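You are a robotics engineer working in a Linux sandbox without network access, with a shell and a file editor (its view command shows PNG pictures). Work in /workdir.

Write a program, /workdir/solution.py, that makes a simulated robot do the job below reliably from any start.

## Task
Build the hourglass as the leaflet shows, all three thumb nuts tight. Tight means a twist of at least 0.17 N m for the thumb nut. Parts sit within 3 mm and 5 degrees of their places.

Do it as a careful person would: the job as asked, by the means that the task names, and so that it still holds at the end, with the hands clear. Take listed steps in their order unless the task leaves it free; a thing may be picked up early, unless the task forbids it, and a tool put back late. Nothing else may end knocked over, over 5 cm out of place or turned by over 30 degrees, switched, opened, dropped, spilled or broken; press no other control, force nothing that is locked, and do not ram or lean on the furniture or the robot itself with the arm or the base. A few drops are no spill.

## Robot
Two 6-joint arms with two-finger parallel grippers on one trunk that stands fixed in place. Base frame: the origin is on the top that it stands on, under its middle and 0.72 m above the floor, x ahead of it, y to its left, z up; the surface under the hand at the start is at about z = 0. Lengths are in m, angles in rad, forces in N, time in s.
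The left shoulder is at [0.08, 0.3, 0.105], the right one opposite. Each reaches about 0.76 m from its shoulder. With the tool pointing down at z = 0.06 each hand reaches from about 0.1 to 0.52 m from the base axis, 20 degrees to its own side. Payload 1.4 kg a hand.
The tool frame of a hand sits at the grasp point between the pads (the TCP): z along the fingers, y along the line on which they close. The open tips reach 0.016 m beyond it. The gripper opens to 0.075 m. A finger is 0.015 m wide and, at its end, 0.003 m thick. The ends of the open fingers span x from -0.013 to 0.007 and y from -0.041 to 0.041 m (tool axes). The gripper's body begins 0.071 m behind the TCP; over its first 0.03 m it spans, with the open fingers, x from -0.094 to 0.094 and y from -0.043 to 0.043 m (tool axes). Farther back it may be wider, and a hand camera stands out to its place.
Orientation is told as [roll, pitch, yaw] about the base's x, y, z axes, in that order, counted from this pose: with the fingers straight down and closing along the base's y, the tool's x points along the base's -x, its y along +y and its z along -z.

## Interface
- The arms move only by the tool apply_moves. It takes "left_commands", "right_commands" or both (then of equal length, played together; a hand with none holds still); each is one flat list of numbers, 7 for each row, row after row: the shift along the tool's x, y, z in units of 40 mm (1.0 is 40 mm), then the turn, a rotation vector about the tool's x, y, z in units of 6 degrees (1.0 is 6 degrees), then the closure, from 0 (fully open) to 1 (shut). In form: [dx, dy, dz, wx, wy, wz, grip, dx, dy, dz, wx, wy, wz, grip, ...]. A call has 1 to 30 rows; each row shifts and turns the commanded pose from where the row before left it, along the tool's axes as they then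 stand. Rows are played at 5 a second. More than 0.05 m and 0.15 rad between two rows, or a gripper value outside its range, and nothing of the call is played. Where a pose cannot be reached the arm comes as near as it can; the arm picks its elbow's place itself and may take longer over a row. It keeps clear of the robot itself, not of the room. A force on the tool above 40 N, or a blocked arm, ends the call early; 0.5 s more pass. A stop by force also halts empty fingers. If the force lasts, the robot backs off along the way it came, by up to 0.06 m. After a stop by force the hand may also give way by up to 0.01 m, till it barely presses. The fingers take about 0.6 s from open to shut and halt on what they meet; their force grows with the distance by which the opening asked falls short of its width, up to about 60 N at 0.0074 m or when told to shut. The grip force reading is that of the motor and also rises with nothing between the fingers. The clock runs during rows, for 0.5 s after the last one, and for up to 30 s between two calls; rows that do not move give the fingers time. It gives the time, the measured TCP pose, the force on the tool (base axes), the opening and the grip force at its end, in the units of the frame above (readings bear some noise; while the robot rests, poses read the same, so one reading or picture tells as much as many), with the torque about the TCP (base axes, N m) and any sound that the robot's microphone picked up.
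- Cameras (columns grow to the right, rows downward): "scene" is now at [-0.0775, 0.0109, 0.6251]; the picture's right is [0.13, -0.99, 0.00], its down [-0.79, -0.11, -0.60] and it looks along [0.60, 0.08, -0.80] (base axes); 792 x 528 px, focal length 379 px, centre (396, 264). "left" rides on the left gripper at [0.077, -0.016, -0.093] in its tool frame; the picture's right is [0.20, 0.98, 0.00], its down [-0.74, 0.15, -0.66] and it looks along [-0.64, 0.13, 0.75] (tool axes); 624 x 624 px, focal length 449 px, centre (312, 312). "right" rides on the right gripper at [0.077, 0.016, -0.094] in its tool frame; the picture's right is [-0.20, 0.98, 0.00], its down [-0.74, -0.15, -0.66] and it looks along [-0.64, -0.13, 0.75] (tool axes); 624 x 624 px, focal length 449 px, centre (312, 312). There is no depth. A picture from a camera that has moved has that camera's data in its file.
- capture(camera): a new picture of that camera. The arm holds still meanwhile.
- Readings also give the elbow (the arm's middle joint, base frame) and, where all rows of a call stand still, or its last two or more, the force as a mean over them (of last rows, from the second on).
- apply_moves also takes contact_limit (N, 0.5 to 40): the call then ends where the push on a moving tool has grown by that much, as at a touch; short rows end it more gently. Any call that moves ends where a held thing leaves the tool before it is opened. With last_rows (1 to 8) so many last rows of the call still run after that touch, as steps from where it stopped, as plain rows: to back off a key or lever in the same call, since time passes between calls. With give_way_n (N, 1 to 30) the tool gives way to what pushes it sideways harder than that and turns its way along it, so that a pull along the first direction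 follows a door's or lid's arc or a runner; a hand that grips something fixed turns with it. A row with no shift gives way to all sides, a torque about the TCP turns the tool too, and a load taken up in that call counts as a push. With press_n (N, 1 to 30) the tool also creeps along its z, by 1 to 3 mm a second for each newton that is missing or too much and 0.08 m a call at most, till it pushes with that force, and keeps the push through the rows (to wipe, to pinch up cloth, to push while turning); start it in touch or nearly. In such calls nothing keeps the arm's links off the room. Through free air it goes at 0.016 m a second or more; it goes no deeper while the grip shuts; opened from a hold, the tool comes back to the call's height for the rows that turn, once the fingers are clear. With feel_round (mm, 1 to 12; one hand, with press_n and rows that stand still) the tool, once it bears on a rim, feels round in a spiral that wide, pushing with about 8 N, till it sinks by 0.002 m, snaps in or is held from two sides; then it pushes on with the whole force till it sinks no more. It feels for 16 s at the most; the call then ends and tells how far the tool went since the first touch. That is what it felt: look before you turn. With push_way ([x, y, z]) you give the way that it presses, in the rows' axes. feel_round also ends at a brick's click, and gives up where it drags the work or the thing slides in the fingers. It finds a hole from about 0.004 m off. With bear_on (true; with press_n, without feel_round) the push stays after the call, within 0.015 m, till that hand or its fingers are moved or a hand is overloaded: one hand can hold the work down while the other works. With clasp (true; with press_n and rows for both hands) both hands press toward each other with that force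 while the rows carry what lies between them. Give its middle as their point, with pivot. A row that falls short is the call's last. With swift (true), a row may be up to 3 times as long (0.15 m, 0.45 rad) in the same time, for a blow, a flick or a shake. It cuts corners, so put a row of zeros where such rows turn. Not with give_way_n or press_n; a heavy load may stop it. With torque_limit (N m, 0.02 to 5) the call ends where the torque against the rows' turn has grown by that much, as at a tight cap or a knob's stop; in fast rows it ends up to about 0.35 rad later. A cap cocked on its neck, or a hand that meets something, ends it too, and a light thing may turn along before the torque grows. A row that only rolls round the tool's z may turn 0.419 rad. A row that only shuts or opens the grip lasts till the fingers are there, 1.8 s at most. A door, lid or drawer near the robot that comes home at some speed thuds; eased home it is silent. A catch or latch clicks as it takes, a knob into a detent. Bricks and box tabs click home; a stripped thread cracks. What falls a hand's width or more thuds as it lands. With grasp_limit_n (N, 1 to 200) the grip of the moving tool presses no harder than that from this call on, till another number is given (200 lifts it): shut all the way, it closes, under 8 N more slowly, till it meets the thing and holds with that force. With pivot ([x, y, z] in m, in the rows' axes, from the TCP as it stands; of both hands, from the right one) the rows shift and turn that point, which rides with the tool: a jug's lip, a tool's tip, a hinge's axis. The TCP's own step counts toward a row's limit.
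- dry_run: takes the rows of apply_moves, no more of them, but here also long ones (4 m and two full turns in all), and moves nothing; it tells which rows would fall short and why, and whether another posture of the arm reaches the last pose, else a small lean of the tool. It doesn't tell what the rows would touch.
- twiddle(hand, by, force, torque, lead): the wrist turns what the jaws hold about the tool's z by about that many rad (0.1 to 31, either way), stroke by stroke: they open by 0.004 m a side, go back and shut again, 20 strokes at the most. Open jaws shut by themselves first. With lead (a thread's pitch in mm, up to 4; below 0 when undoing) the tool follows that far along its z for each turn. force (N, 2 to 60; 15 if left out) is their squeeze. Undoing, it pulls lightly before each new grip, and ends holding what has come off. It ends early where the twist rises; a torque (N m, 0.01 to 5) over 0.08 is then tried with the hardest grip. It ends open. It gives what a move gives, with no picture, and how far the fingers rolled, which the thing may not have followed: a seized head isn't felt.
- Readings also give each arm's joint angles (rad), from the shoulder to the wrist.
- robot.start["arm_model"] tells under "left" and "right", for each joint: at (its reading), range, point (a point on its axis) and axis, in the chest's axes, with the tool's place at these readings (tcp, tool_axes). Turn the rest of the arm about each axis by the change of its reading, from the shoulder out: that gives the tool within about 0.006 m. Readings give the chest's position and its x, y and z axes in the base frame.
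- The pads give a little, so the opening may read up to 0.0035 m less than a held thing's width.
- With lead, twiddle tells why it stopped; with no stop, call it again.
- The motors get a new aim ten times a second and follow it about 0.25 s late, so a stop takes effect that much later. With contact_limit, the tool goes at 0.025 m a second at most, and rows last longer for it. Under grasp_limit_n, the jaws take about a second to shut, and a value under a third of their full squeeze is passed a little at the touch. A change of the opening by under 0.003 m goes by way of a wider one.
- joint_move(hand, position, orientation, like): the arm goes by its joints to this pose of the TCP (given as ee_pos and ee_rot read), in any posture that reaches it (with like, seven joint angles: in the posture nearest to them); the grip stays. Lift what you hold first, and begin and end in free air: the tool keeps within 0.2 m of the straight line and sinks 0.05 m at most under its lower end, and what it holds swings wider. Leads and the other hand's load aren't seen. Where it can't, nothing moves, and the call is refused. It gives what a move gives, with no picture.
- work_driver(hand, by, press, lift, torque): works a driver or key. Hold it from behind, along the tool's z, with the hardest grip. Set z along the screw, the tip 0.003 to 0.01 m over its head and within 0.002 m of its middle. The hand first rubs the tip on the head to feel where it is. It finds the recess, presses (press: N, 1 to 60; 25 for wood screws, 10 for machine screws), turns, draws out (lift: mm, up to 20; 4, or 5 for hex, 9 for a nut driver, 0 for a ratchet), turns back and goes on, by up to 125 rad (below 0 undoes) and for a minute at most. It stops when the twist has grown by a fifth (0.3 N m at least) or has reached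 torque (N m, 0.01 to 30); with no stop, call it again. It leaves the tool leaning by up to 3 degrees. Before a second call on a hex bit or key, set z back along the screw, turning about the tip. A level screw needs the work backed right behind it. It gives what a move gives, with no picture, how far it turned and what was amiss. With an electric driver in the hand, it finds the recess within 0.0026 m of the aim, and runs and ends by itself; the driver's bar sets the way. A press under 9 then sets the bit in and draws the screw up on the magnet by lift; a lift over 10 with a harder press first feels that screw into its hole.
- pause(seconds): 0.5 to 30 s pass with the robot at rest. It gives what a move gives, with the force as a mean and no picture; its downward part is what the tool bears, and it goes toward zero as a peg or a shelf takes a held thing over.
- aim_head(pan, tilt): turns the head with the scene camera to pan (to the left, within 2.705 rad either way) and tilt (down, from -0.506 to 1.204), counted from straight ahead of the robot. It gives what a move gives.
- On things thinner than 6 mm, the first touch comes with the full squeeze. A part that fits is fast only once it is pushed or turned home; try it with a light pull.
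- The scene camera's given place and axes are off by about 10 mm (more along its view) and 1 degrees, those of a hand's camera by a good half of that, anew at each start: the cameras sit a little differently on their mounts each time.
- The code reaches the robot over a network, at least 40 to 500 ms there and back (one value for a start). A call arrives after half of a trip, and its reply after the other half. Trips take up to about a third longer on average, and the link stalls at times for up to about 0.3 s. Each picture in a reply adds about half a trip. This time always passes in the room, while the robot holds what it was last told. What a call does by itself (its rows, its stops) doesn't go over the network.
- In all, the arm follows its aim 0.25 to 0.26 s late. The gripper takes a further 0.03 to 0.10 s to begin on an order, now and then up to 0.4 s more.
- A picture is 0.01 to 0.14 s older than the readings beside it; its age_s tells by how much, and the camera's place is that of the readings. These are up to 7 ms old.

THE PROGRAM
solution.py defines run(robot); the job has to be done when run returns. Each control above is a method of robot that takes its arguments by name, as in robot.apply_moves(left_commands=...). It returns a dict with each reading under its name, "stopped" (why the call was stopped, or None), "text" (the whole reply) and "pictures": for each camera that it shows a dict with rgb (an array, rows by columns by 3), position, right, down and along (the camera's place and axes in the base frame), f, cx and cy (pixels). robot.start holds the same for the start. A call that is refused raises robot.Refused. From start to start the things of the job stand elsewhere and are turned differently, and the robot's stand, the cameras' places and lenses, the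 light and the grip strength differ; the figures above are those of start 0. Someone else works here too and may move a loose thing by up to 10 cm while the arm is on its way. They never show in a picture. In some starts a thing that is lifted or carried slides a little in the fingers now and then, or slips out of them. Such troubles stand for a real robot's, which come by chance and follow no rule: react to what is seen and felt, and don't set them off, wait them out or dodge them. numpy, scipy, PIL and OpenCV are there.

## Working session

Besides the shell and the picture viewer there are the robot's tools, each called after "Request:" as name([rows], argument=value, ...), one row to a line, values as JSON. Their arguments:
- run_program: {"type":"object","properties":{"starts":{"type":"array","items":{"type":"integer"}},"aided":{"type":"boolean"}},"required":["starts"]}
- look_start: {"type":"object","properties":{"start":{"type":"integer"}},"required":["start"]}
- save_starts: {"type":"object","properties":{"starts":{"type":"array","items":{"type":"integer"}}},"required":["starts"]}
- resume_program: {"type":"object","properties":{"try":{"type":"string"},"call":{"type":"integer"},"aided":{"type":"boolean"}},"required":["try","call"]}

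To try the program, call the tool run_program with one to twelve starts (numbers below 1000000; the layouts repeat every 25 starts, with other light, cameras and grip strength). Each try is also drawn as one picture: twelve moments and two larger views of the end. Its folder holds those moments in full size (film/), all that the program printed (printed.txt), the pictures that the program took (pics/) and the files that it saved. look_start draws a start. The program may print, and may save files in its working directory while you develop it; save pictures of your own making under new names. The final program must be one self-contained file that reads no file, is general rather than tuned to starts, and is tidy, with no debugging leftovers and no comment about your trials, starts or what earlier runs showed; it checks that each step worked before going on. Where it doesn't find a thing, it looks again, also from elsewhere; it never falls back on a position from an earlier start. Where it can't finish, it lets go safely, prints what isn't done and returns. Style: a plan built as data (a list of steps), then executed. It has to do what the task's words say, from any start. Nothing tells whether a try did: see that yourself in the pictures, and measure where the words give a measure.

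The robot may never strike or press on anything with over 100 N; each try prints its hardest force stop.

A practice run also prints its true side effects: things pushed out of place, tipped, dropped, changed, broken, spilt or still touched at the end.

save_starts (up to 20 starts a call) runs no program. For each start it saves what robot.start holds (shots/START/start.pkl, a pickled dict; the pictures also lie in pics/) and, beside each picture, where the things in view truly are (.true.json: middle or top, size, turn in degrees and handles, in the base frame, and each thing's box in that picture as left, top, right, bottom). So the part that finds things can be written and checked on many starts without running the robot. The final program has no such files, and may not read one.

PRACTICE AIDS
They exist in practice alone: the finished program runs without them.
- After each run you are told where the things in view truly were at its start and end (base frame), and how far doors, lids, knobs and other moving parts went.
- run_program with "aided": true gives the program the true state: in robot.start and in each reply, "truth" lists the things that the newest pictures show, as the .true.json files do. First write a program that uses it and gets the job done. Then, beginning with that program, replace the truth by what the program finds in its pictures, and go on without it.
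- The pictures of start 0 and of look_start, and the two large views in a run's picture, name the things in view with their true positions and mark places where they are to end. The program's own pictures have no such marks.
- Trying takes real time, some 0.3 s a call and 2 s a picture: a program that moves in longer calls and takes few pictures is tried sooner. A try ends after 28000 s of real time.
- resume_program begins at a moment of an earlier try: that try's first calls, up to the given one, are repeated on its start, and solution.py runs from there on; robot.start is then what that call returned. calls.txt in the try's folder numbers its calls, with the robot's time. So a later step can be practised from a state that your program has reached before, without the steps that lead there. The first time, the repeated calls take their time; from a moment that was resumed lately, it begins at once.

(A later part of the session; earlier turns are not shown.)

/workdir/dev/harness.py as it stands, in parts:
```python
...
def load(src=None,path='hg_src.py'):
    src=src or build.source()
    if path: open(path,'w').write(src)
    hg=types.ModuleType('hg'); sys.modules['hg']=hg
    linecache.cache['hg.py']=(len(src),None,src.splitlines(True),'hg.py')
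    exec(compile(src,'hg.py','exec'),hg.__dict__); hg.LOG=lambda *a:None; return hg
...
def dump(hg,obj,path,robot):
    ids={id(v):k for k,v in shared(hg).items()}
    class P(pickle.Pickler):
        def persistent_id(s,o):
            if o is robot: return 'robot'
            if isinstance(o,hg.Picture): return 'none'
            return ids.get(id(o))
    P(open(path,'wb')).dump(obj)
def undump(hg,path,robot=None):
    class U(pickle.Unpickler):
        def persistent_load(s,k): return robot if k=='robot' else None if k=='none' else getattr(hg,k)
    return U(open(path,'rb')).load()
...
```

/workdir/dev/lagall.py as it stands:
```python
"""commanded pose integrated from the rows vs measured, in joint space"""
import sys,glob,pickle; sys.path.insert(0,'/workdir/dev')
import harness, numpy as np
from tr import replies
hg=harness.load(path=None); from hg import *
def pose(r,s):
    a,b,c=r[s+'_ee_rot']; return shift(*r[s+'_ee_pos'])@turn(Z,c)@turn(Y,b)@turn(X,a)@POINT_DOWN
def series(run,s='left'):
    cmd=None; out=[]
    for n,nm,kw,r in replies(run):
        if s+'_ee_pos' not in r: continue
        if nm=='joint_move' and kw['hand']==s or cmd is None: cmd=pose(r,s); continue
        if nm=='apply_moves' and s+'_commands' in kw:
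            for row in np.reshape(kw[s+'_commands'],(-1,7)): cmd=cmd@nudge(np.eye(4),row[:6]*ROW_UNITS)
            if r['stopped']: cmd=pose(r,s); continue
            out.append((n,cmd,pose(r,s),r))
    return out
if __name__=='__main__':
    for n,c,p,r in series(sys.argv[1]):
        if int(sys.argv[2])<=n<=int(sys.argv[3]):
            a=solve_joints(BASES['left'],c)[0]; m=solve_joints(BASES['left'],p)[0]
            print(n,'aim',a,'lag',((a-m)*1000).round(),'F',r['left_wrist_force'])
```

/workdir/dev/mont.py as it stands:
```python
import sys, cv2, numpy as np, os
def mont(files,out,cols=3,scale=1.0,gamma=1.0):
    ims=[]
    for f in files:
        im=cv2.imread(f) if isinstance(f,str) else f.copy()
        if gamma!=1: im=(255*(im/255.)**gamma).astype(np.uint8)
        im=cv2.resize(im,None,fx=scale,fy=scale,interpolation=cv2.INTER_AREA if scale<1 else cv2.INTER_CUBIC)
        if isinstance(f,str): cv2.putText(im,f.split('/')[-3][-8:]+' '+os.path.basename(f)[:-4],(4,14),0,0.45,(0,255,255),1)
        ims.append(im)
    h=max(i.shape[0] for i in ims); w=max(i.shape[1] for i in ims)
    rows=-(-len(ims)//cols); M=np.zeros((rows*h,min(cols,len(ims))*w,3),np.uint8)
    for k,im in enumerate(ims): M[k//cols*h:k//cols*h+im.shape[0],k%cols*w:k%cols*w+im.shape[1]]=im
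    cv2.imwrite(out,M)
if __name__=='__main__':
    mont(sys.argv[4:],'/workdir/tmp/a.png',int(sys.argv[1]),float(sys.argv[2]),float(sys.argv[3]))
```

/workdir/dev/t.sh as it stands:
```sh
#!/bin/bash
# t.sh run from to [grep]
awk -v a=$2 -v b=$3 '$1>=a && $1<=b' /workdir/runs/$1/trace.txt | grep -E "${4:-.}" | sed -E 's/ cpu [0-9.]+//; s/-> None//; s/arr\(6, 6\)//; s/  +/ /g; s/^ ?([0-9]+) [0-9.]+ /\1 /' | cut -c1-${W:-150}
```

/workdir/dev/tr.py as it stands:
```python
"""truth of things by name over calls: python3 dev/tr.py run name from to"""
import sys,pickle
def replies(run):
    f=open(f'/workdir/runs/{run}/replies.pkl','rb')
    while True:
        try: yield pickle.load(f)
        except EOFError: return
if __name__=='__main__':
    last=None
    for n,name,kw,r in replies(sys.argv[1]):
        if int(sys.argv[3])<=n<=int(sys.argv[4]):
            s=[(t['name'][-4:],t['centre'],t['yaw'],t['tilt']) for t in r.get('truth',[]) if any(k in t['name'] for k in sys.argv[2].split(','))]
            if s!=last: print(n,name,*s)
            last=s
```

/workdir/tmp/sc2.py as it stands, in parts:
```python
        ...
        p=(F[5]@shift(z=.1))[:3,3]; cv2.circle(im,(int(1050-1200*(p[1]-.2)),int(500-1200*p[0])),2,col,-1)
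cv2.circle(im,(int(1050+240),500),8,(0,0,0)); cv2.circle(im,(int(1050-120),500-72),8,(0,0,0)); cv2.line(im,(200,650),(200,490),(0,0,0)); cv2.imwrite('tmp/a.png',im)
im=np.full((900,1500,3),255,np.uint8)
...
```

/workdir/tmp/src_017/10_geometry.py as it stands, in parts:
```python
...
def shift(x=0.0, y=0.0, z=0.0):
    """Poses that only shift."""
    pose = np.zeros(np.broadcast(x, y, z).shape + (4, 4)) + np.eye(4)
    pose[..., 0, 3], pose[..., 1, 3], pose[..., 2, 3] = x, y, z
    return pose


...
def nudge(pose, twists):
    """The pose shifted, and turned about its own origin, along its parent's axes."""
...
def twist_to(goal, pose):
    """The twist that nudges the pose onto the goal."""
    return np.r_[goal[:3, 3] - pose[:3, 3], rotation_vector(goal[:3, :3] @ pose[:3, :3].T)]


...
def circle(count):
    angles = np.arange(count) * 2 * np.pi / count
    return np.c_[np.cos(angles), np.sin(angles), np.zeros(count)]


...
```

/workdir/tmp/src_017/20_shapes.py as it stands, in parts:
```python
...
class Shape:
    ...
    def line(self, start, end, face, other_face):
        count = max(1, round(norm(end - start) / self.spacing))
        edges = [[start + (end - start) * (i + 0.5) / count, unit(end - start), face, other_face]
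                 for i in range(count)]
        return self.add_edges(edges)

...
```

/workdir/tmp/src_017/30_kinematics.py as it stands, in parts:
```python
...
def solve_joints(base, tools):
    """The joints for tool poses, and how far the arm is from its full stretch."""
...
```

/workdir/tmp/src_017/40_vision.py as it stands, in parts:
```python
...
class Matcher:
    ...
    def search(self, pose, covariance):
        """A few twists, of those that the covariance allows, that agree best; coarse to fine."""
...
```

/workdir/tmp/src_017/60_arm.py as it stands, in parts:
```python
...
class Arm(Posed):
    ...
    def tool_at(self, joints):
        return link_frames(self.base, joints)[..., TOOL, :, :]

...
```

```bash
cd /workdir; cat > tmp/lagplot.py <<'E'
import sys,glob; sys.path.insert(0,'/workdir/dev')
from lagall import *
import cv2
im=np.full((760,1400,3),255,np.uint8)
cols=[(255,0,0),(0,150,0),(0,0,255),(200,0,200),(0,160,200),(120,120,0)]
for k,st in enumerate((74,60,68,71,65,50)):
    S=series('017_start%d'%st)
    A=solve_joints(BASES['left'],np.array([s[1] for s in S]))[0]; M=solve_joints(BASES['left'],np.array([s[2] for s in S]))[0]
    for a,m in zip(A,M):
        cv2.circle(im,(int(m[2]*500),int(300-(a-m)[2]*3000)),1,cols[k],-1)
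for x in np.arange(0,2.8,.2): cv2.putText(im,'%.1f'%x,(int(x*500),750),0,.4,(0,0,0)); cv2.line(im,(int(x*500),0),(int(x*500),740),(220,220,220))
for y in np.arange(-.14,.1,.02): cv2.putText(im,'%.2f'%y,(0,int(300-y*3000)),0,.4,(0,0,0)); cv2.line(im,(40,int(300-y*3000)),(1400,int(300-y*3000)),(220,220,220))
cv2.imwrite('tmp/a.png',im)
E
python3 tmp/lagplot.py; for s in 60 68 71 65 55 61; do echo $s; W=130 dev/t.sh 017_start$s 400 1300 '=== step|dip' | awk '/===/{print; c=0} /dip/{c++; if(c<=2)print}' | grep -A2 "rod" | grep -v "^--" | cut -c1-90| tail -12; done
```

```text
60
625 === step 9 put a column on rod 2
670 dip [0. 0.] 0.006 -0.001384 [-0.002 0.02 -0.003 0.009 -0.003 -0.005]
685 dip [0.001 0. ] 0.006 -0.0009268 [-0.001 0.03 0.003 0.01 -0.001 0.014]
829 === step 10 put a column on rod 3
890 dip [0. 0.] 0.006 -0.0004203 [-0.004 0.028 0.009 0.003 0.011 -0.015]
914 dip [0.001 0. ] 0.006 -0.001016 [-0.004 0.028 -0.001 0.006 -0.005 -0.014]
1035 === step 10 put a column on rod 3
1070 dip [0. 0.] 0.006 -0.001193 [-0.004 0.028 0.005 -0.005 0.022 0.001]
1101 dip [0.001 0. ] 0.006 -0.0006614 [-0.002 0.035 0.001 0.007 0.002 -0.004]
1222 === step 10 put a column on rod 3
1247 dip [0. 0.] 0.006 -0.0002242 [-0.002 0.036 0.001 -0.003 0.014 0.005]
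1282 dip [0.001 0. ] 0.006 -0.0004898 [-0.003 0.034 0.005 0.012 -0.001 -0.001]
68
420 === step 8 put a column on rod 1
455 dip [0. 0.] 0.006 0.001271 [ 0.003 0.045 -0.002 -0.001 0.004 0.011]
456 dip [0. 0.] 0.01 0.001214 [ 0.003 0.042 0.002 -0.005 0.003 0.009]
496 === step 9 put a column on rod 2
535 dip [0. 0.] 0.006 0.0002746 [-0.002 0.044 0. 0. 0.007 0.014]
561 dip [0.001 0. ] 0.006 0.0003219 [-0.004 0.039 -0.004 -0.012 -0.015 -0.008]
635 === step 10 put a column on rod 3
693 dip [0. 0.] 0.006 -0.0002219 [ 0.001 0.043 0.002 -0.008 -0.009 0.012]
729 dip [0.001 0. ] 0.006 -0.002036 [ 0.003 0.04 0.005 -0.011 -0.003 0.013]
1058 === step 10 put a column on rod 3
1095 dip [0. 0.] 0.006 -0.001967 [-0. 0.038 0.001 -0.013 0.013 0.009]
1114 dip [0.001 0. ] 0.006 -0.0005245 [ 0.001 0.033 0.005 -0.008 -0.006 -0.006]
71
547 === step 8 put a column on rod 1
577 dip [0. 0.] 0.006 0.003031 [-0.007 0.025 -0.016 0.002 -0.006 -0.011]
578 dip [0. 0.] 0.01 0.005356 [-0.007 0.029 -0.015 0. -0.008 -0.012]
586 === step 9 put a column on rod 2
631 dip [0. 0.] 0.006 -0.00194 [-0.006 0.035 0.001 -0.001 -0.022 -0.014]
658 dip [0.001 0. ] 0.006 -0.001429 [-0.012 0.033 0.001 0. -0.027 -0.001]
725 === step 10 put a column on rod 3
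772 dip [0. 0.] 0.006 -0.001486 [-0.005 0.038 -0.036 0.023 -0.011 0.001]
793 dip [0.001 0. ] 0.006 -0.002289 [-0.002 0.049 -0.034 0.03 -0.004 -0.017]
1098 === step 10 put a column on rod 3
1139 dip [0. 0.] 0.006 -0.000497 [-0.009 0.04 -0.014 0.033 0.011 -0.011]
1158 dip [0.001 0. ] 0.006 -0.001176 [-0.002 0.044 -0.045 0.04 -0.011 -0.022]
65
523 dip [0.001 0. ] 0.006 -0.0006985 [-0.005 0.032 -0.001 -0.007 0.011 0.005]
824 === step 9 put a column on rod 2
862 dip [0. 0.] 0.006 -0.0002573 [-0.011 0.031 0.013 0.003 -0.018 0. ]
897 dip [0.001 0. ] 0.006 -0.0005271 [-0.007 0.026 0.01 -0.008 -0.011 -0.014]
1057 === step 9 put a column on rod 2
1107 dip [0. 0.] 0.006 0.006132 [-0.005 0.008 0.008 -0.011 0.005 0.001]
1125 === step 9 put a column on rod 2
1179 dip [0. 0.] 0.006 0.005405 [-0.012 0.016 0.005 -0.008 -0.021 -0.017]
1180 dip [0. 0.] 0.01 0.008659 [-0.01 0.013 0.005 -0.007 -0.021 -0.017]
1204 === step 9 put a column on rod 2
1252 dip [0. 0.] 0.006 0.009489 [-0.01 0.005 0.012 -0.016 0.003 -0.001]
1271 === step 9 put a column on rod 2
55
745 dip [0. 0.] 0.006 0.007661 [ 0.003 0.02 0.007 -0.01 -0.007 -0.008]
767 === step 9 put a column on rod 2
820 dip [0. 0.] 0.006 0.001915 [ 0.003 0.023 -0.009 0.008 0.008 -0.015]
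821 dip [0. 0.] 0.01 0.002217 [ 0.003 0.032 -0.006 0.006 0.01 -0.012]
1033 === step 10 put a column on rod 3
1087 dip [0. 0.] 0.006 0.00842 [-0.004 0.012 -0.009 0.01 0.011 -0.01 ]
1111 === step 10 put a column on rod 3
1119 === step 10 put a column on rod 3
1124 === step 10 put a column on rod 3
1129 === step 10 put a column on rod 3
1134 === step 10 put a column on rod 3
1159 === step 10 put a column on rod 3
61
814 dip [0.001 0. ] 0.006 0.0005571 [-0.002 0.026 0.01 -0.017 0.004 0.008]
997 === step 6 put a collar on rod 2
1020 dip [0. 0.] 0.006 0.001153 [-0.001 0.028 -0.002 -0.008 0.005 -0.007]
1021 dip [0. 0.] 0.01 0.01095 [-0.002 0.024 -0.005 -0.005 0.001 -0.009]
1035 === step 7 put a collar on rod 3
1054 === step 7 put a collar on rod 3
1115 dip [0. 0.] 0.006 0.002454 [ 0.002 0.034 0. -0.011 0.006 -0.01 ]
1116 dip [0. 0.] 0.01 0.01131 [ 0.001 0.022 -0.001 -0.011 0.008 -0.009]
1126 === step 8 put a column on rod 1
1176 dip [0. 0.] 0.006 -0.001345 [-0.002 0.029 0.005 -0.001 -0.016 -0.009]
1202 dip [0.001 0. ] 0.006 -0.0005513 [-0.005 0.028 0.004 -0.007 -0.006 -0.011]
1289 === step 9 put a column on rod 2
```

View /workdir/tmp/a.png

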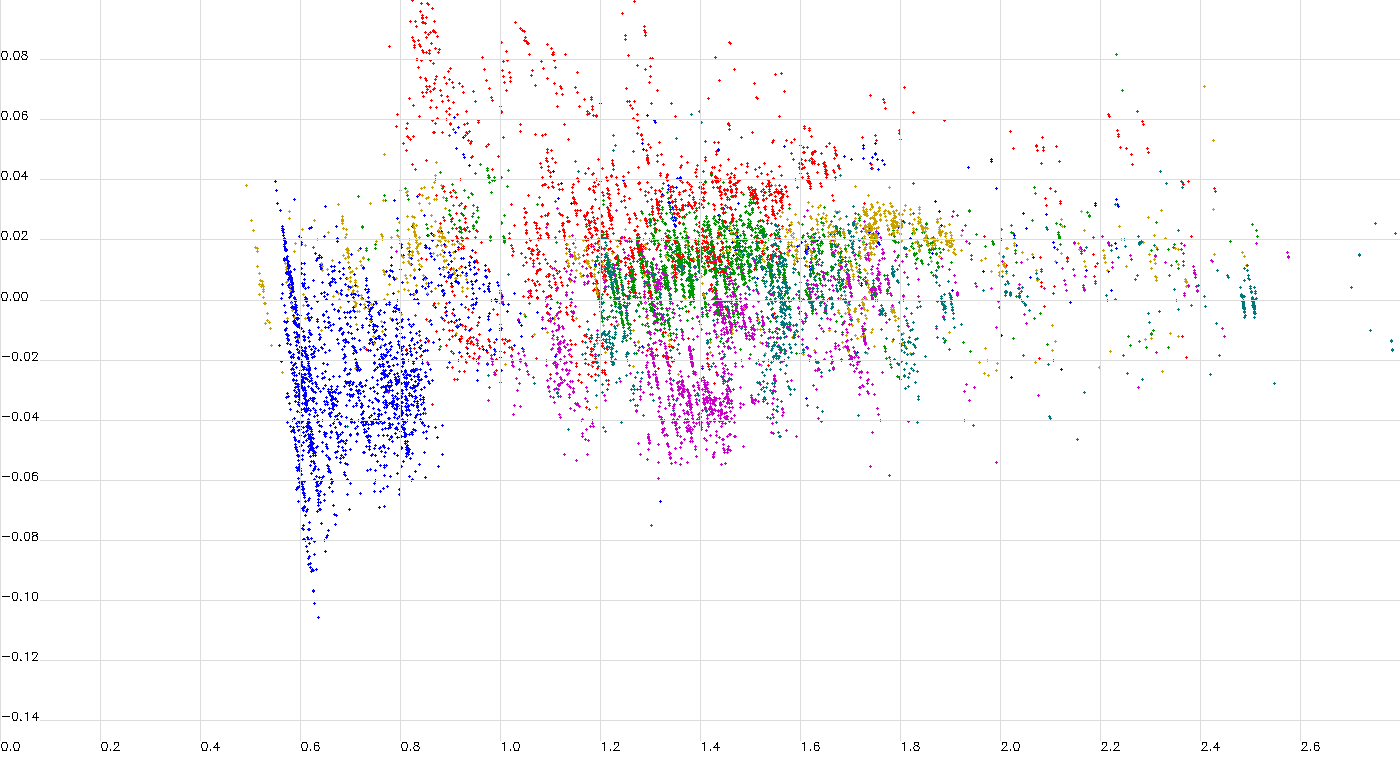

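```bash
cd /workdir; cat > dev/lagck.py <<'E'
"""aims and lags from a checkpoint on: lagck.py run from to"""
import sys,glob; sys.path.insert(0,'/workdir/dev')
from lagall import *
def go(run,a,b,s='left'):
    ck=max(f for f in glob.glob(f'/workdir/runs/{run}/ck/*') if int(f.split('/')[-1][:4])<=a)
    B,k,n0=harness.undump(hg,ck); arm=B.movers[s].arm; cmd=arm.tool_at(B.movers[s].aims)
    for n,nm,kw,r in replies(run):
        if n<=n0 or n>b or s+'_ee_pos' not in r: continue
        if nm=='joint_move' and kw['hand']==s: continue
        if nm=='apply_moves' and s+'_commands' in kw:
            R=np.reshape(kw[s+'_commands'],(-1,7))
            for row in R: cmd=cmd@nudge(np.eye(4),row[:6]*ROW_UNITS)
            if r['stopped']: cmd=pose(r,s)
            if n>=a: yield n,len(R),solve_joints(arm.base,cmd)[0],solve_joints(arm.base,pose(r,s))[0],r,cmd
if __name__=='__main__':
    for n,k,A,M,r,cmd in go(sys.argv[1],int(sys.argv[2]),int(sys.argv[3])):
        print(n,k,'aim',(A*1000).round().astype(int),'m',(M*1000).round().astype(int),'lag',((A-M)*1000).round().astype(int),'F',r['left_wrist_force'])
E
python3 dev/lagck.py 017_start74 1345 1372
```

```text
1345 2 aim [-888  614  674 1455 -303 -369] m [-890  576  732 1431 -298 -381] lag [  2  38 -58  24  -5  12] F [-1.6, 2.3, -2.9]
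1346 2 aim [-888  571  674 1459 -303 -362] m [-887  569  742 1425 -294 -366] lag [ -1   2 -68  34  -8   5] F [0.3, 0.1, -2.1]
1347 2 aim [-888  557  674 1463 -303 -398] m [-888  553  749 1422 -294 -383] lag [ -1   5 -74  41  -9 -16] F [0.7, -0.2, 0.0]
1349 2 aim [-888  579  674 1463 -303 -371] m [-887  556  742 1426 -296 -381] lag [ -1  24 -68  37  -7  10] F [0.1, 0.1, -1.0]
1350 2 aim [-888  592  674 1468 -303 -405] m [-889  560  732 1441 -297 -395] lag [  0  32 -58  27  -6 -10] F [-1.1, 2.2, -2.7]
1351 2 aim [-888  609  668 1468 -303 -380] m [-889  557  738 1438 -297 -392] lag [  1  52 -70  30  -5  12] F [-1.4, 1.5, -1.3]
1352 2 aim [-888  627  661 1468 -303 -374] m [-889  584  721 1447 -298 -386] lag [  0  43 -60  21  -5  12] F [-1.7, 1.6, -1.8]
1353 2 aim [-888  580  659 1468 -303 -400] m [-887  577  726 1441 -296 -389] lag [ -2   2 -67  27  -7 -12] F [0.1, -1.0, -1.8]
1354 2 aim [-888  580  659 1470 -303 -412] m [-888  574  732 1437 -295 -396] lag [ -1   6 -73  34  -8 -16] F [0.7, -0.6, -0.8]
1355 2 aim [-888  580  659 1470 -303 -377] m [-887  577  727 1440 -296 -384] lag [ -1   3 -68  30  -7   7] F [0.3, -0.1, -1.4]
1357 4 aim [-888  619  659 1470 -303 -377] m [-889  584  713 1448 -298 -383] lag [  0  35 -54  23  -5   6] F [-0.9, 1.0, -1.2]
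1358 2 aim [-888  580  659 1470 -303 -377] m [-889  578  718 1443 -300 -383] lag [  1   1 -59  28  -3   6] F [-0.1, 0.7, -2.1]
1360 2 aim [-888  605  648 1470 -303 -337] m [-890  580  713 1445 -300 -351] lag [  1  25 -65  25  -3  15] F [-0.3, 1.0, -1.7]
1361 2 aim [-888  615  640 1470 -303 -334] m [-889  585  702 1451 -299 -345] lag [  1  31 -62  20  -3  11] F [-1.2, 1.5, -2.6]
1362 2 aim [-888  625  636 1470 -303 -362] m [-889  587  696 1453 -299 -352] lag [  1  38 -61  18  -3  -9] F [-1.7, 1.0, -2.6]
1363 2 aim [-888  633  636 1470 -312 -372] m [-889  598  688 1458 -300 -359] lag [  1  35 -52  12 -12 -13] F [-1.5, 2.4, -2.4]
1364 2 aim [-888  635  636 1470 -314 -372] m [-890  594  695 1454 -306 -362] lag [  2  41 -59  17  -8 -10] F [-1.1, 1.8, -1.3]
1365 2 aim [-888  637  636 1470 -314 -376] m [-890  593  698 1452 -306 -362] lag [  1  44 -62  19  -8 -14] F [-0.6, 1.4, -2.0]
1366 2 aim [-888  638  636 1470 -314 -383] m [-890  600  690 1456 -306 -369] lag [  1  38 -54  14  -8 -14] F [-1.4, 2.1, -1.9]
1368 4 aim [-888  637  636 1470 -314 -383] m [-890  588  715 1441 -307 -373] lag [  2  49 -79  29  -7 -10] F [-0.1, -0.3, -0.1]
1369 2 aim [-888  580  636 1470 -314 -383] m [-887  586  690 1447 -304 -373] lag [ -1  -6 -55  23 -10 -10] F [0.4, 0.2, -1.5]
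1371 2 aim [-888  612  636 1478 -314 -409] m [-889  583  695 1447 -307 -397] lag [  1  29 -59  31  -7 -11] F [0.9, -0.8, -0.6]
1372 2 aim [-888  625  636 1483 -314 -384] m [-889  588  686 1452 -307 -393] lag [  1  37 -50  31  -7   9] F [-1.3, 0.3, -1.4]
```

```bash
cd /workdir; cat > tmp/lagplot.py <<'E'
import sys,glob,pickle; sys.path.insert(0,'/workdir/dev')
from lagck import *
D={}
for st in (74,60,68,71,65,50,51,59,63,66):
    D[st]=[(n,k,A,M) for n,k,A,M,r,c in go('017_start%d'%st,40,3000)]
pickle.dump(D,open('tmp/lags.pkl','wb'))
E
python3 tmp/lagplot.py; cat > tmp/lp2.py <<'E'
import pickle,cv2,numpy as np
D=pickle.load(open('tmp/lags.pkl','rb'))
im=np.full((900,1400,3),255,np.uint8)
cols=[(255,0,0),(0,150,0),(0,0,255),(200,0,200),(0,160,200),(120,120,0),(0,0,0),(128,128,128),(0,80,120),(255,160,0)]
for k,st in enumerate(D):
    for n,_,a,m in D[st]:
        cv2.circle(im,(int((a[3]+.2)*760),int(200-(a-m)[2]*2000)),1,cols[k],-1)
        cv2.circle(im,(int((a[3]+.2)*760),int(700-(a-m)[3]*2000)),1,cols[k],-1)
for x in np.arange(0,1.61,.1): cv2.putText(im,'%.1f'%x,(int((x+.2)*760),890),0,.4,(0,0,0)); cv2.line(im,(int((x+.2)*760),0),(int((x+.2)*760),880),(220,220,220))
for y0 in (200,700):
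  for y in np.arange(-.1,.1,.02): cv2.putText(im,'%.2f'%y,(0,int(y0-y*2000)),0,.4,(0,0,0)); cv2.line(im,(40,int(y0-y*2000)),(1400,int(y0-y*2000)),(220,220,220))
cv2.imwrite('tmp/a.png',im)
E
python3 tmp/lp2.py
```

```text
(no output)
```

View /workdir/tmp/a.png

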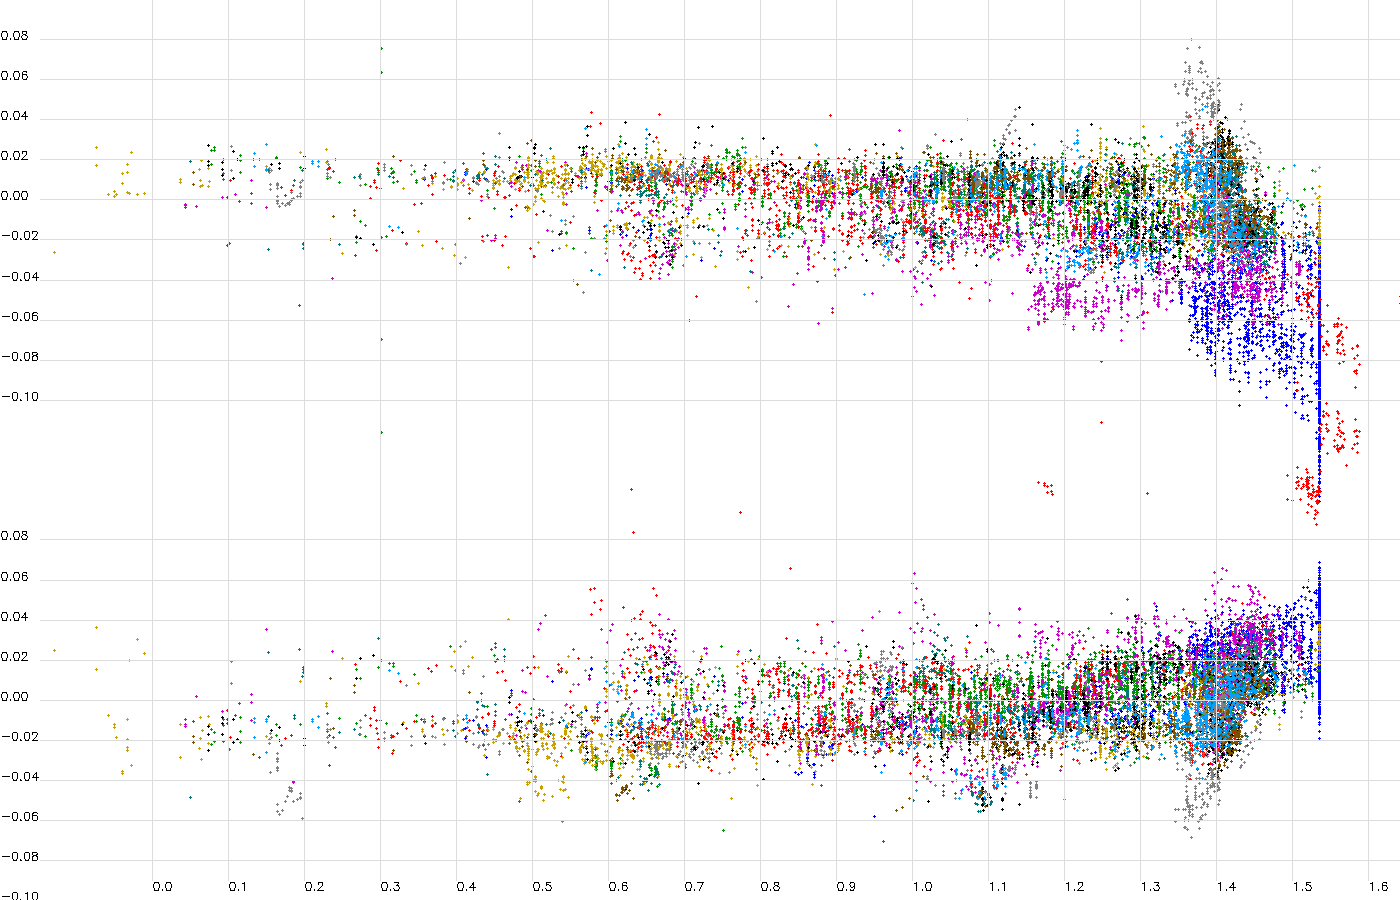

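```bash
cd /workdir; cat > tmp/lp3.py <<'E'
import pickle,cv2,numpy as np
D=pickle.load(open('tmp/lags.pkl','rb'))
im=np.full((1000,1400,3),255,np.uint8)
for k,st in enumerate((74,71,68,60,59)):
    y0=100+200*k; cv2.line(im,(0,y0),(1400,y0),(200,200,200)); cv2.putText(im,str(st),(0,y0-80),0,.5,(0,0,0))
    for n,_,a,m in D[st]:
        x=int(n*.46)
        cv2.circle(im,(x,int(y0-(a-m)[2]*1000)),1,(0,0,255),-1)
        cv2.circle(im,(x,int(y0-(a-m)[3]*1000)),1,(255,0,0),-1)
        cv2.circle(im,(x,int(y0-m[2]*40-10)),1,(180,180,255),-1)
        cv2.circle(im,(x,int(y0-m[3]*40-10)),1,(255,200,180),-1)
for n in range(0,3000,200): cv2.putText(im,str(n),(int(n*.46),995),0,.4,(0,0,0))
cv2.imwrite('tmp/a.png',im)
E
python3 tmp/lp3.py
```

```text
(no output)
```

View /workdir/tmp/a.png

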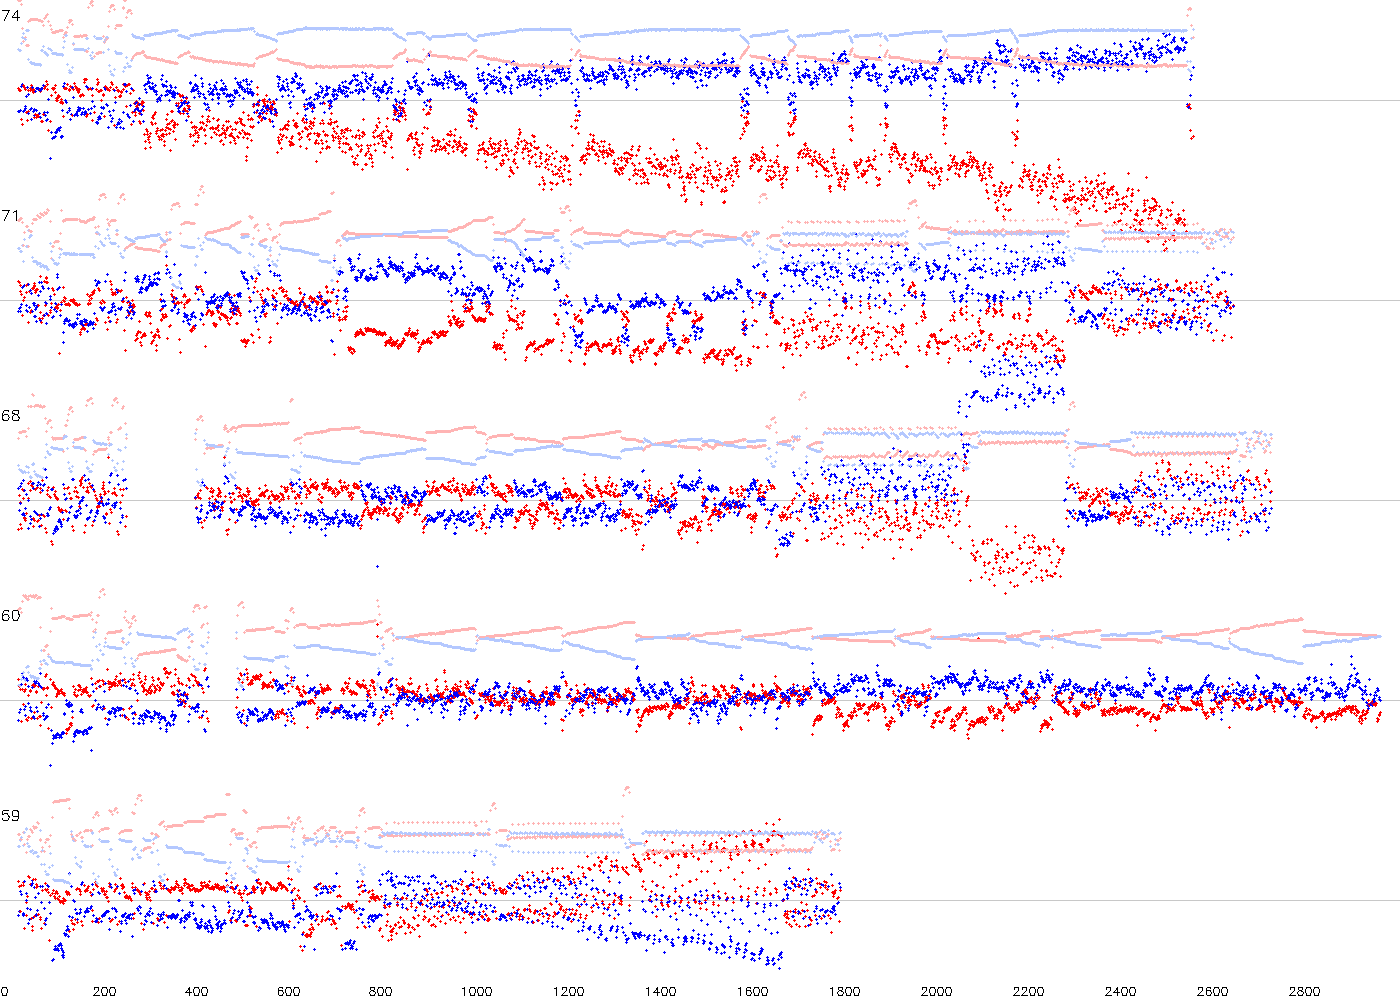

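```bash
cd /workdir; grep -n -A9 "^def nudge\|^def twist_to" src/10_geometry.py; cat > tmp/comp.py <<'E'
import sys,glob; sys.path.insert(0,'/workdir/dev')
from lagall import *
def rot(w): return nudge(np.eye(4),np.r_[0,0,0,w])
C={'mine':lambda r:shift(*r[:3])@rot(r[3:]),'after':lambda r:rot(r[3:])@shift(*r[:3]),'mid':lambda r:rot(r[3:]/2)@shift(*r[:3])@rot(r[3:]/2)}
for d in (2,3,4): C['round%d'%d]=lambda r,d=d:C['mine'](np.round(r/ROW_UNITS,d)*ROW_UNITS)
for run,a,b in (('017_start59',1040,1700),('017_start74',272,2550),('017_start60',829,3000)):
    R=[x for x in replies(run) if a<=x[0]<=b and x[1]=='apply_moves' and 'left_commands' in x[2]]
    print(run,len(R),sum(len(x[2]['left_commands'])//7 for x in R),'stops',[x[0] for x in R if x[3]['stopped']])
    for name,f in C.items():
        cmd=pose(R[0][3],'left'); E=[]
        for n,nm,kw,r in R[1:]:
            for row in np.reshape(kw['left_commands'],(-1,7)): cmd=cmd@f(row[:6]*ROW_UNITS)
            e=twist_to(cmd,pose(r,'left')); E.append(e*np.repeat([1000,1/DEG],3))
        E=np.array(E); print(' ',name,*[(c.mean(0)-E[:40].mean(0)).round(1) for c in np.array_split(E,3)[1:]])
E
python3 tmp/comp.py
```

```text
66:def nudge(pose, twists):
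67-    """The pose shifted, and turned about its own origin, along its parent's axes."""
68-    twists = np.asarray(twists, float)
69-    moved = np.tile(pose, twists.shape[:-1] + (1, 1))
70-    moved[..., :3, :3] = rotation(twists[..., 3:]) @ pose[:3, :3]
71-    moved[..., :3, 3] += twists[..., :3]
72-    return moved
73-
74-
75:def twist_to(goal, pose):
76-    """The twist that nudges the pose onto the goal."""
77-    return np.r_[goal[:3, 3] - pose[:3, 3], rotation_vector(goal[:3, :3] @ pose[:3, :3].T)]
78-
79-
80-def twist_about(point):
81-    """Maps a twist about the base's origin to the same motion about the point."""
82-    matrix = np.eye(6)
83-    matrix[:3, 3:] = -skew(point)
84-    return matrix
017_start59 410 3292 stops []
  mine [ 0.5  4.1 -2.2  0.1 -0.4 -0.1] [ 0.6  5.6 -2.1  0.1 -0.7 -0.1]
  after [-42.9 -11.2  -5.9   0.1  -0.4  -0.1] [-61.2 -28.   -0.7   0.1  -0.7  -0.1]
  mid [-20.9  -3.7  -3.9   0.1  -0.4  -0.1] [-29.9 -11.4  -1.2   0.1  -0.7  -0.1]
  round2 [-33.   -5.8  14.7  -1.    0.8   0.7] [-49.7  -2.6  38.3  -1.1   0.1   0.3]
  round3 [ 1.1  4.  -2.1  0.1 -0.4 -0. ] [ 1.7  5.7 -1.8  0.1 -0.7 -0.1]
  round4 [ 0.5  4.  -2.2  0.1 -0.4 -0.1] [ 0.7  5.5 -2.1  0.1 -0.7 -0.1]
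017_start74 1843 4342 stops []
  mine [-0.3 -2.5 -0.1  0.4  0.  -0.4] [ 0.7 -2.9  0.4  0.2  0.2 -0.5]
  after [-97.1 120.  -26.2   0.4   0.   -0.4] [-184.4  225.9  -39.8    0.2    0.2   -0.5]
  mid [-48.8  58.8 -12.8   0.4   0.   -0.4] [-92.  111.6 -18.9   0.2   0.2  -0.5]
  round2 [-7.1 -2.2  2.4  0.1  1.  -0.5] [-4.1 -9.2  1.7 -1.8  1.5  0.1]
  round3 [ 0.2 -2.  -0.7  0.3 -0.  -0.4] [ 2.  -2.2 -0.2  0.2  0.2 -0.5]
  round4 [-0.4 -2.5 -0.1  0.4  0.  -0.4] [ 0.6 -2.9  0.5  0.2  0.2 -0.5]
017_start60 1741 4060 stops []
  mine [1.7 1.  2.  0.2 0.1 0.5] [1.7 0.1 1.6 0.2 0.2 0.4]
  after [-95.5 138.  -44.    0.2   0.1   0.5] [-169.6  242.4  -69.     0.2    0.2    0.4]
  mid [-47.   69.6 -20.7   0.2   0.1   0.5] [-84.2 121.5 -33.1   0.2   0.2   0.4]
  round2 [-4.   4.9  9.3  0.9  0.   0.5] [-3.4  8.1  9.8  1.8 -0.   0.5]
  round3 [1.5 0.5 2.1 0.2 0.  0.5] [ 1.7 -0.5  2.2  0.2  0.2  0.3]
  round4 [1.7 0.9 2.1 0.2 0.1 0.5] [1.7 0.  1.7 0.2 0.2 0.4]
```

```bash
cd /workdir; cat > dev/dipstat.py <<'E'
"""per step: grip, number of line-ups, settle failures: dipstat.py 017"""
import sys,glob,re
for f in sorted(glob.glob('/workdir/runs/%s_start*/trace.txt'%sys.argv[1])):
    out={}; k=None
    for l in open(f):
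        m=re.search(r'=== step (\d+)',l)
        if m: k=int(m[1]); out.setdefault(k,dict(n=0,ok=0,bad=0,tilt='',c0=int(l.split()[0])))
        if k is None: continue
        o=out[k]; o['c1']=int(l.split()[0]) if l[:4].strip().isdigit() else o['c1']
        if ' line_up ' in l: o['n']+=1
        if ' settle ' in l: o['ok' if 'True' in l else 'bad']+=1
        m=re.search(r'choose_pick.*tilt (-?\d+)',l)
        if m: o['tilt']=m[1]
    print(f.split('/')[-2][-2:],' '.join('%d:%d/%s'%(k,o['n'],o['tilt']) for k,o in out.items() if 3<=k<=14))
E
python3 dev/dipstat.py 017; python3 dev/dipstat.py 015; W=150 dev/t.sh 017_start60 829 935
```

```text
50 3:1/45 4:1/-30 5:1/42 6:1/42 7:4/27 8:1/45 9:4/45 10:5/90 11:1/27 12:1/27 13:1/27 14:2/33
51 3:1/35 4:2/34 5:2/42 6:2/42 7:4/27 8:11/45 9:3/45 10:1/35 11:2/27 12:1/27 13:2/27 14:2/33
55 3:1/45 4:1/27 5:2/42 6:1/42 7:1/27 8:1/45 9:21/45 10:1/75
59 3:1/60 4:1/27 5:1/42 6:1/42 7:1/27 8:5/45 9:1/45 10:2/45 11:2/27 12:1/27 13:1/27 14:1/27
60 3:3/45 4:1/27 5:4/27 6:1/42 7:2/42 8:3/45 9:7/45 10:77/55
61 3:12/35 4:1/34 5:4/42 6:10/42 7:1/34 8:5/55 9:4/55 10:0/45
63 3:1/45 4:1/27 5:4/42 6:2/42 7:2/20 8:1/45 9:1/45 10:2/27 11:1/27 12:1/27 13:2/27 14:1/33
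65 3:2/35 4:1/27 5:1/42 6:2/42 7:4/42 8:11/45 9:22/55 10:0/55
66 3:1/45 4:1/27 5:4/42 6:2/42 7:1/27 8:3/45 9:1/45 10:1/35 11:14/27 12:1/27 13:2/27 14:4/33
68 3:1/27 4:1/27 5:1/34 6:1/42 7:4/42 8:3/45 9:5/45 10:37/45 11:1/27 12:1/33 13:1/27 14:4/27
71 3:2/45 4:1/-30 5:3/27 6:1/42 7:4/42 8:1/35 9:5/45 10:18/45 11:19/27 12:2/33 13:4/27 14:4/40
74 3:1/35 4:1/34 5:1/42 6:1/42 7:91/34
27 3:2/75 4:1/34 5:1/42 6:1/42 7:2/42 8:2/75 9:1/35 10:10/75
28 3:1/35 4:0/
29 3:1/27 4:1/27 5:2/20 6:1/42 7:10/42 8:16/35 9:1/35 10:13/105
31 3:2/75 4:1/27 5:1/34 6:2/42 7:1/27 8:1/45 9:7/75
37 3:0/60
39 3:1/35 4:1/34 5:1/20 6:1/42 7:1/42 8:1/45 9:1/35 10:19/60 11:1/27 12:1/27 13:1/33 14:1/33
42 3:1/75 4:1/34 5:10/42 6:10/42 7:1/27 8:1/45 9:14/45 10:1/45 11:1/27
45 3:2/60 4:1/27 5:2/42 6:1/42 7:1/20 8:1/60 9:2/35 10:43/75
47 3:2/35 4:1/34 5:1/42 6:1/34 7:1/27 8:3/45 9:13/45
829 look left foot(-4,2,-0) boar(-3,3,-0) bulb(-3,2,-0) colu(-4,2,-2) colu(-5,1,0) coll(-5,1,-1) coll(-3,2,-1) ring(-3,3,-0)
829 === step 10 put a column on rod 3
829 pick_up column
829 choose_pick World [column] column False -> <3.4 left [541. 300. 67.] tilt 55> calls 0
829 take left column Grip <2.2 >
830 open_to 0.038 calls 1
834 travel [0.236 0.537 1.156 1.061 0.899 1.097] 0.038 calls 5
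835 look left leaf colu(-3,3,0)
837 glide P[537.3 306. 74.6] 0.022 calls 2
842 settle P[537.3 306. 73.1] [0.537 0.306 0.073] -> True calls 5
843 look left leaf colu(-3,3,0)
845 glide P[537.3 306. 56.6] 0.007 calls 2
846 settle P[537.3 306. 55.1] [0.537 0.306 0.055] -> True calls 1
847 look left colu(-3,3,0)
850 settle P[537.3 305.9 55.1] [0.537 0.306 0.055] -> True calls 3
851 shut 20 calls 1 gap 15.8
853 glide P[536.4 305. 95.2] 0.011 calls 2
854 look left leaf colu(-4,1,1 t2/0)
854 bring left column
856 travel [-0.997 0.246 1.236 1.377 -0.968 -1.229] calls 2
857 look left leaf(-1,1,0) plan bulb(-3,2,-0) colu(-5,0,0) colu(-4,2,2 t2/2) ring(-3,3,-0)
857 glance [0.383 0.102 0.092]
859 look scene foot(-2,4,-0) top(-1,3,0) leaf(1,4,0) bulb(-2,4,-0) coll(-2,3,-1) nut(-2,2,0) colu(-4,2,0) coll(-3,3,-1) nut(-2,3,0) nut(-1,4,0) held?(
861 glide arr(2, 4, 4) 0.011 calls 2
861 enter left column 1.396
861 line_up left column 1.396 [0. 0.]
862 look left bulb(-2,4,-0) colu(-3,2,-0) ring(-2,5,-0) colu(-2,5,1 t2/2)
869 settle P[354.5 57.2 233.8] [0.36 0.06 0.188] -> False calls 7
870 look left bulb(-2,4,-0) colu(-4,2,-0) ring(-2,5,-0) colu(-2,5,2 t1/3)
876 settle P[354.8 57.3 233.6] [0.36 0.06 0.188] -> True calls 6
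877 look left colu(-4,2,-0) ring(-2,5,-0) colu(-2,4,2 t0/3)
880 settle P[355. 57.4 233.5] [0.36 0.06 0.188] -> True calls 3
881 look left bulb(-2,4,-0) colu(-4,2,-0) ring(-2,5,-0) colu(-2,5,2 t1/3)
888 settle P[355.2 57.5 233.6] [0.36 0.06 0.188] -> False calls 7
889 look left bulb(-2,4,-0) colu(-4,2,-0) ring(-2,5,-0) colu(-2,4,1 t1/3)
890 dip [0. 0.] 0.006 -0.0004203 [-0.004 0.028 0.009 0.003 0.011 -0.015]
891 line_up left column 1.396 [0.001 0. ]
892 look left bulb(-2,4,-0) colu(-4,2,-0) ring(-2,5,-0) colu(-2,4,2 t1/2)
899 settle P[356.4 58.1 233.6] [0.361 0.06 0.188] -> False calls 7
900 look left bulb(-2,4,-0) colu(-3,2,-0) ring(-2,5,-0) colu(-2,4,1 t2/2)
902 settle P[356.2 57.8 233.6] [0.361 0.06 0.188] -> True calls 2
903 look left bulb(-2,4,-0) colu(-3,2,-0) ring(-2,5,-0) colu(-3,4,1)
904 settle P[356.5 57.9 233.4] [0.361 0.06 0.188] -> True calls 1
905 look left bulb(-2,4,-0) colu(-3,2,-0) ring(-2,5,-0) colu(-2,5,1 t1/2)
912 settle P[356.6 58. 233.4] [0.361 0.06 0.188] -> False calls 7
913 look left colu(-4,2,-0) ring(-2,5,-0) colu(-4,4,1 t1/2)
914 dip [0.001 0. ] 0.006 -0.001016 [-0.004 0.028 -0.001 0.006 -0.005 -0.014]
915 line_up left column 1.396 [-0.001 0. ]
916 look left bulb(-2,4,-0) colu(-4,2,-0) ring(-2,5,-0) colu(-3,4,2 t1/2)
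923 settle P[355.1 57.2 233.3] [0.359 0.059 0.188] -> False calls 7
924 look left colu(-4,2,-0) ring(-2,5,-0) colu(-3,4,2 t1/2)
930 settle P[355.3 57.3 233.3] [0.359 0.059 0.188] -> True calls 6
931 look left bulb(-2,4,-0) colu(-4,2,-0) ring(-2,5,-0) colu(-4,4,2 t1/2)
```

```bash
cd /workdir; python3 dev/mont.py 3 0.75 0.8 runs/017_start60/ov/0889.jpg runs/017_start68/ov/0692.jpg runs/017_start71/ov/0771.jpg; cat src/70_world.py | sed -n 60,235p
```

```text
        self.cameras = {side: arm.camera for side, arm in self.arms.items()}
        self.cameras["scene"] = Frame(self.head, np.eye(4), doubt(7, 14, 0.7, 0.7))
        self.things = [Thing(self.base, shape) for shape in INVENTORY]
        self.foot, self.top, self.leaflet, self.board, self.plant, self.bulb = self.things[:6]
        self.bench = []     # where parts were found
        self.table_tones = {}
        self.pictures = 0
        self.eye = self.picture = None

    def all_of(self, shape):
        return [thing for thing in self.things if thing.shape is shape]

    def found(self):
        return [thing for thing in self.things if thing.found]

    def loose(self, shape):
        return [thing for thing in self.all_of(shape) if thing.found and not thing.fitted]

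    def assembly(self):
        return [self.foot] + [thing for thing in self.things if thing.fitted and thing.found]

    def sees(self, thing):
        return thing.seen_at == self.pictures

    def padding(self, thing):
        """Room to leave about a thing for what is not known of it."""
        return self.scenery_margin if thing.shape in SCENERY else 0.0 if thing.seen_near else 4 * MM

    @contextlib.contextmanager
    def keeping_from_scenery(self, margin):
        self.scenery_margin = margin
        try:
            yield
        finally:
            self.scenery_margin = SCENERY_MARGIN

    def wall(self):
        """The plane of the wall behind the leaflet, as a normal and an offset."""
        if not self.leaflet.found:
            return np.array([0, 0, 0, 1.0])
        front = self.leaflet.pose
        return np.r_[front[:3, 1], WALL_BEHIND_LEAFLET - front[:3, 1] @ front[:3, 3]]

    def look(self, eye, things=None):
        """Takes a picture and refines these things, or all that it shows."""
        self.take_in(eye, self.robot.capture(camera=eye)["pictures"][eye], things)

    def take_in(self, eye, shot, things=None):
        told = camera_pose(shot["position"], [shot["right"], shot["down"], shot["along"]])
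        self.eye, self.picture = eye, Picture(shot)
        self.pictures += 1
        if eye == "scene":
            self.head.pose = told
        else:
            self.arms[eye].note(told @ inverse(self.arms[eye].mount))
            self.find_fingertips(self.arms[eye])
        self.learn_table_tone()
        for thing in [thing for thing in things or self.found() if not self.observe(thing, True)]:
            self.observe(thing)

    def find_fingertips(self, arm):
        """Learns from the open fingers in the picture how the camera sits on the hand."""
        if arm.knows_tips or arm.gap < FULL_GAP - MM:
            return
        sighting = Matcher(self.picture, OPEN_FINGERS).fit(arm.tips.pose_in(self.camera),
                                                           arm.tips.covariance_in(self.camera))
        if sighting.support > 0.75:
            arm.tips.measure(self.camera, *sighting.softened(doubt(0.1, 0.2, 1.5, 1.5)))
            arm.knows_tips = True

    @property
    def camera(self):
        return self.cameras[self.eye]

    def learn_table_tone(self):
        spots = np.array(list(itertools.product(np.arange(0.1, 0.55, 0.02),
                                                np.arange(-0.55, 0.55, 0.02), [0])))
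        spots = carry(inverse(self.camera.pose), spots)
        spots = spots[self.matcher(None).visible(spots)]
        tones = self.table_tones.setdefault(self.eye, [])
        if len(spots) > 60:
            x, y = self.picture.project(spots).astype(int).T
            tone = self.picture.tone[y, x]
            tone = tone[(tone[:, 2] > 4.2) & (tone[:, 0] > -0.3)]
            if len(tone) > 30:
                tones.append(np.median(tone[tone[:, 0] <= np.median(tone[:, 0]) + 0.02], axis=0))
        self.picture.table_tone = np.median(tones or [[-0.1, -0.03, 4.8]], axis=0)

    def matcher(self, shape, but=None):
        """A matcher for the last picture that knows what stands in the way."""
        screens = [(solid, thing.pose, 0.3 * MM) for thing in self.found() if thing is not but
                   for solid in thing.shape.solids]
        for side, arm in self.arms.items():
            own = side == self.eye
            screens += [(solid, arm.frames[link] @ local, 0.5 * MM if own else 10 * MM)
                        for name, link, local, solid in arm.body(arm.gap)
                        if not own or name in ("tip", "finger", "palm")]
        camera = self.camera.pose
        intos = [inverse(pose) @ camera for _, pose, _ in screens]
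        return Matcher(self.picture, shape,
                       [(solid, into, (solid.centre - into[:3, 3]) @ into[:3, :3], margin)
                        for (solid, _, margin), into in zip(screens, intos)])

    def observe(self, thing, only_if_sure=False):
        """Fits the thing to the last picture; gives whether it was there, or None if hidden."""
        ends = carry(thing.pose_in(self.camera), np.outer([0, 0.5, 1], [0, 0, thing.shape.height]))
        if not self.picture.shows(ends, -100).any():
            return None
        if self.eye != "scene" and not thing.seen_near and only_if_sure:
            thing.loosen(thing.leeway())
        pose, rows = thing.looks(self.camera)
        covariance = (rows @ self.estimate.covariance @ rows.T
                      + np.diag(model_doubt(thing.shape) ** 2))
        stir = twist_axes(thing.parent.pose_in(self.camera)) @ thing.leeway()
        matcher = self.matcher(thing.shape, thing)
        for scale in (1, 5):
            sighting = matcher.fit(pose, covariance + scale ** 2 * stir @ stir.T)
            if only_if_sure and not (sighting.convincing(thing.shape) and sighting.support > SURE
                                     and sighting.surprise(pose, covariance) < 25):
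                return None
            if sighting.convincing(thing.shape, strictly=scale > 1):
                if sighting.surprise(pose, covariance) > 40:
                    thing.loosen(3 * scale * thing.leeway())
                self.accept(thing, sighting)
                return True
            if sighting.shown < 0.6:
                return None
        thing.misses += 1
        return False

    def forget(self, thing):
        stood = thing.found and thing.parent is self.base and thing.sightings > 2
        thing.missed_at = thing.pose if stood else None
        thing.put(self.base, None, np.zeros(6))
        thing.misses, thing.fitted = 0, False
        for other in self.things:
            if other.parent is thing and not other.fitted:
                self.forget(other)

    def accept(self, thing, sighting):
        thing.measure_looks(self.camera, *sighting.softened(model_doubt(thing.shape)))
        thing.misses, thing.seen_at = 0, self.pictures
        thing.sightings += 1
        if self.eye != "scene" and not thing.seen_near and thing.shape not in SCENERY:
            self.bench.append(thing.middle)
        thing.seen_near |= self.eye != "scene"

    def in_reach(self, spots, spread=0.6):
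        """Which places, within the spread of the foot, could hold a part.

        What lies beyond the plant belongs to the next workplace.
        """
        near = np.min([norm(spots[:, :2] - arm.base[:2]) for arm in self.arms.values()], 0)
        inside = (near < 0.85) & (spots[:, 0] > -0.12)
        if self.foot.found:
            inside &= norm(spots[:, :2] - self.foot.middle[:2]) < spread
        if self.leaflet.found:
            front = self.leaflet.pose
            inside &= (spots[:, :2] - front[:2, 3]) @ front[:2, 1] > -WALL_BEHIND_LEAFLET - 0.03
        if self.plant.found and self.foot.found:
            parts = [thing.middle for thing in self.found() if thing.shape not in SCENERY]
            away = unit((self.plant.middle - np.mean(parts, 0))[:2])
            inside &= (spots[:, :2] - self.plant.middle[:2]) @ away < 0.07
        return inside

    def is_taken(self, shape, pose):
        """Whether something else is known to be where this would be."""
        middle = (pose @ shift(z=min(shape.height / 2, 0.03)))[:3, 3]
        robot = [(arm.base, 0.075) for arm in self.arms.values()] + [(np.zeros(3), 0.06)]
        if any(norm(middle[:2] - centre[:2]) < radius for centre, radius in robot):
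            return True
        for thing in self.found():
            local = carry(inverse(thing.pose), middle[None])[0]
            if thing.shape is BOARD:
                if shape in (CORK, TOP, FOOT) and (abs(local[:2]) < [0.09, 0.07]).all():
                    return True
```

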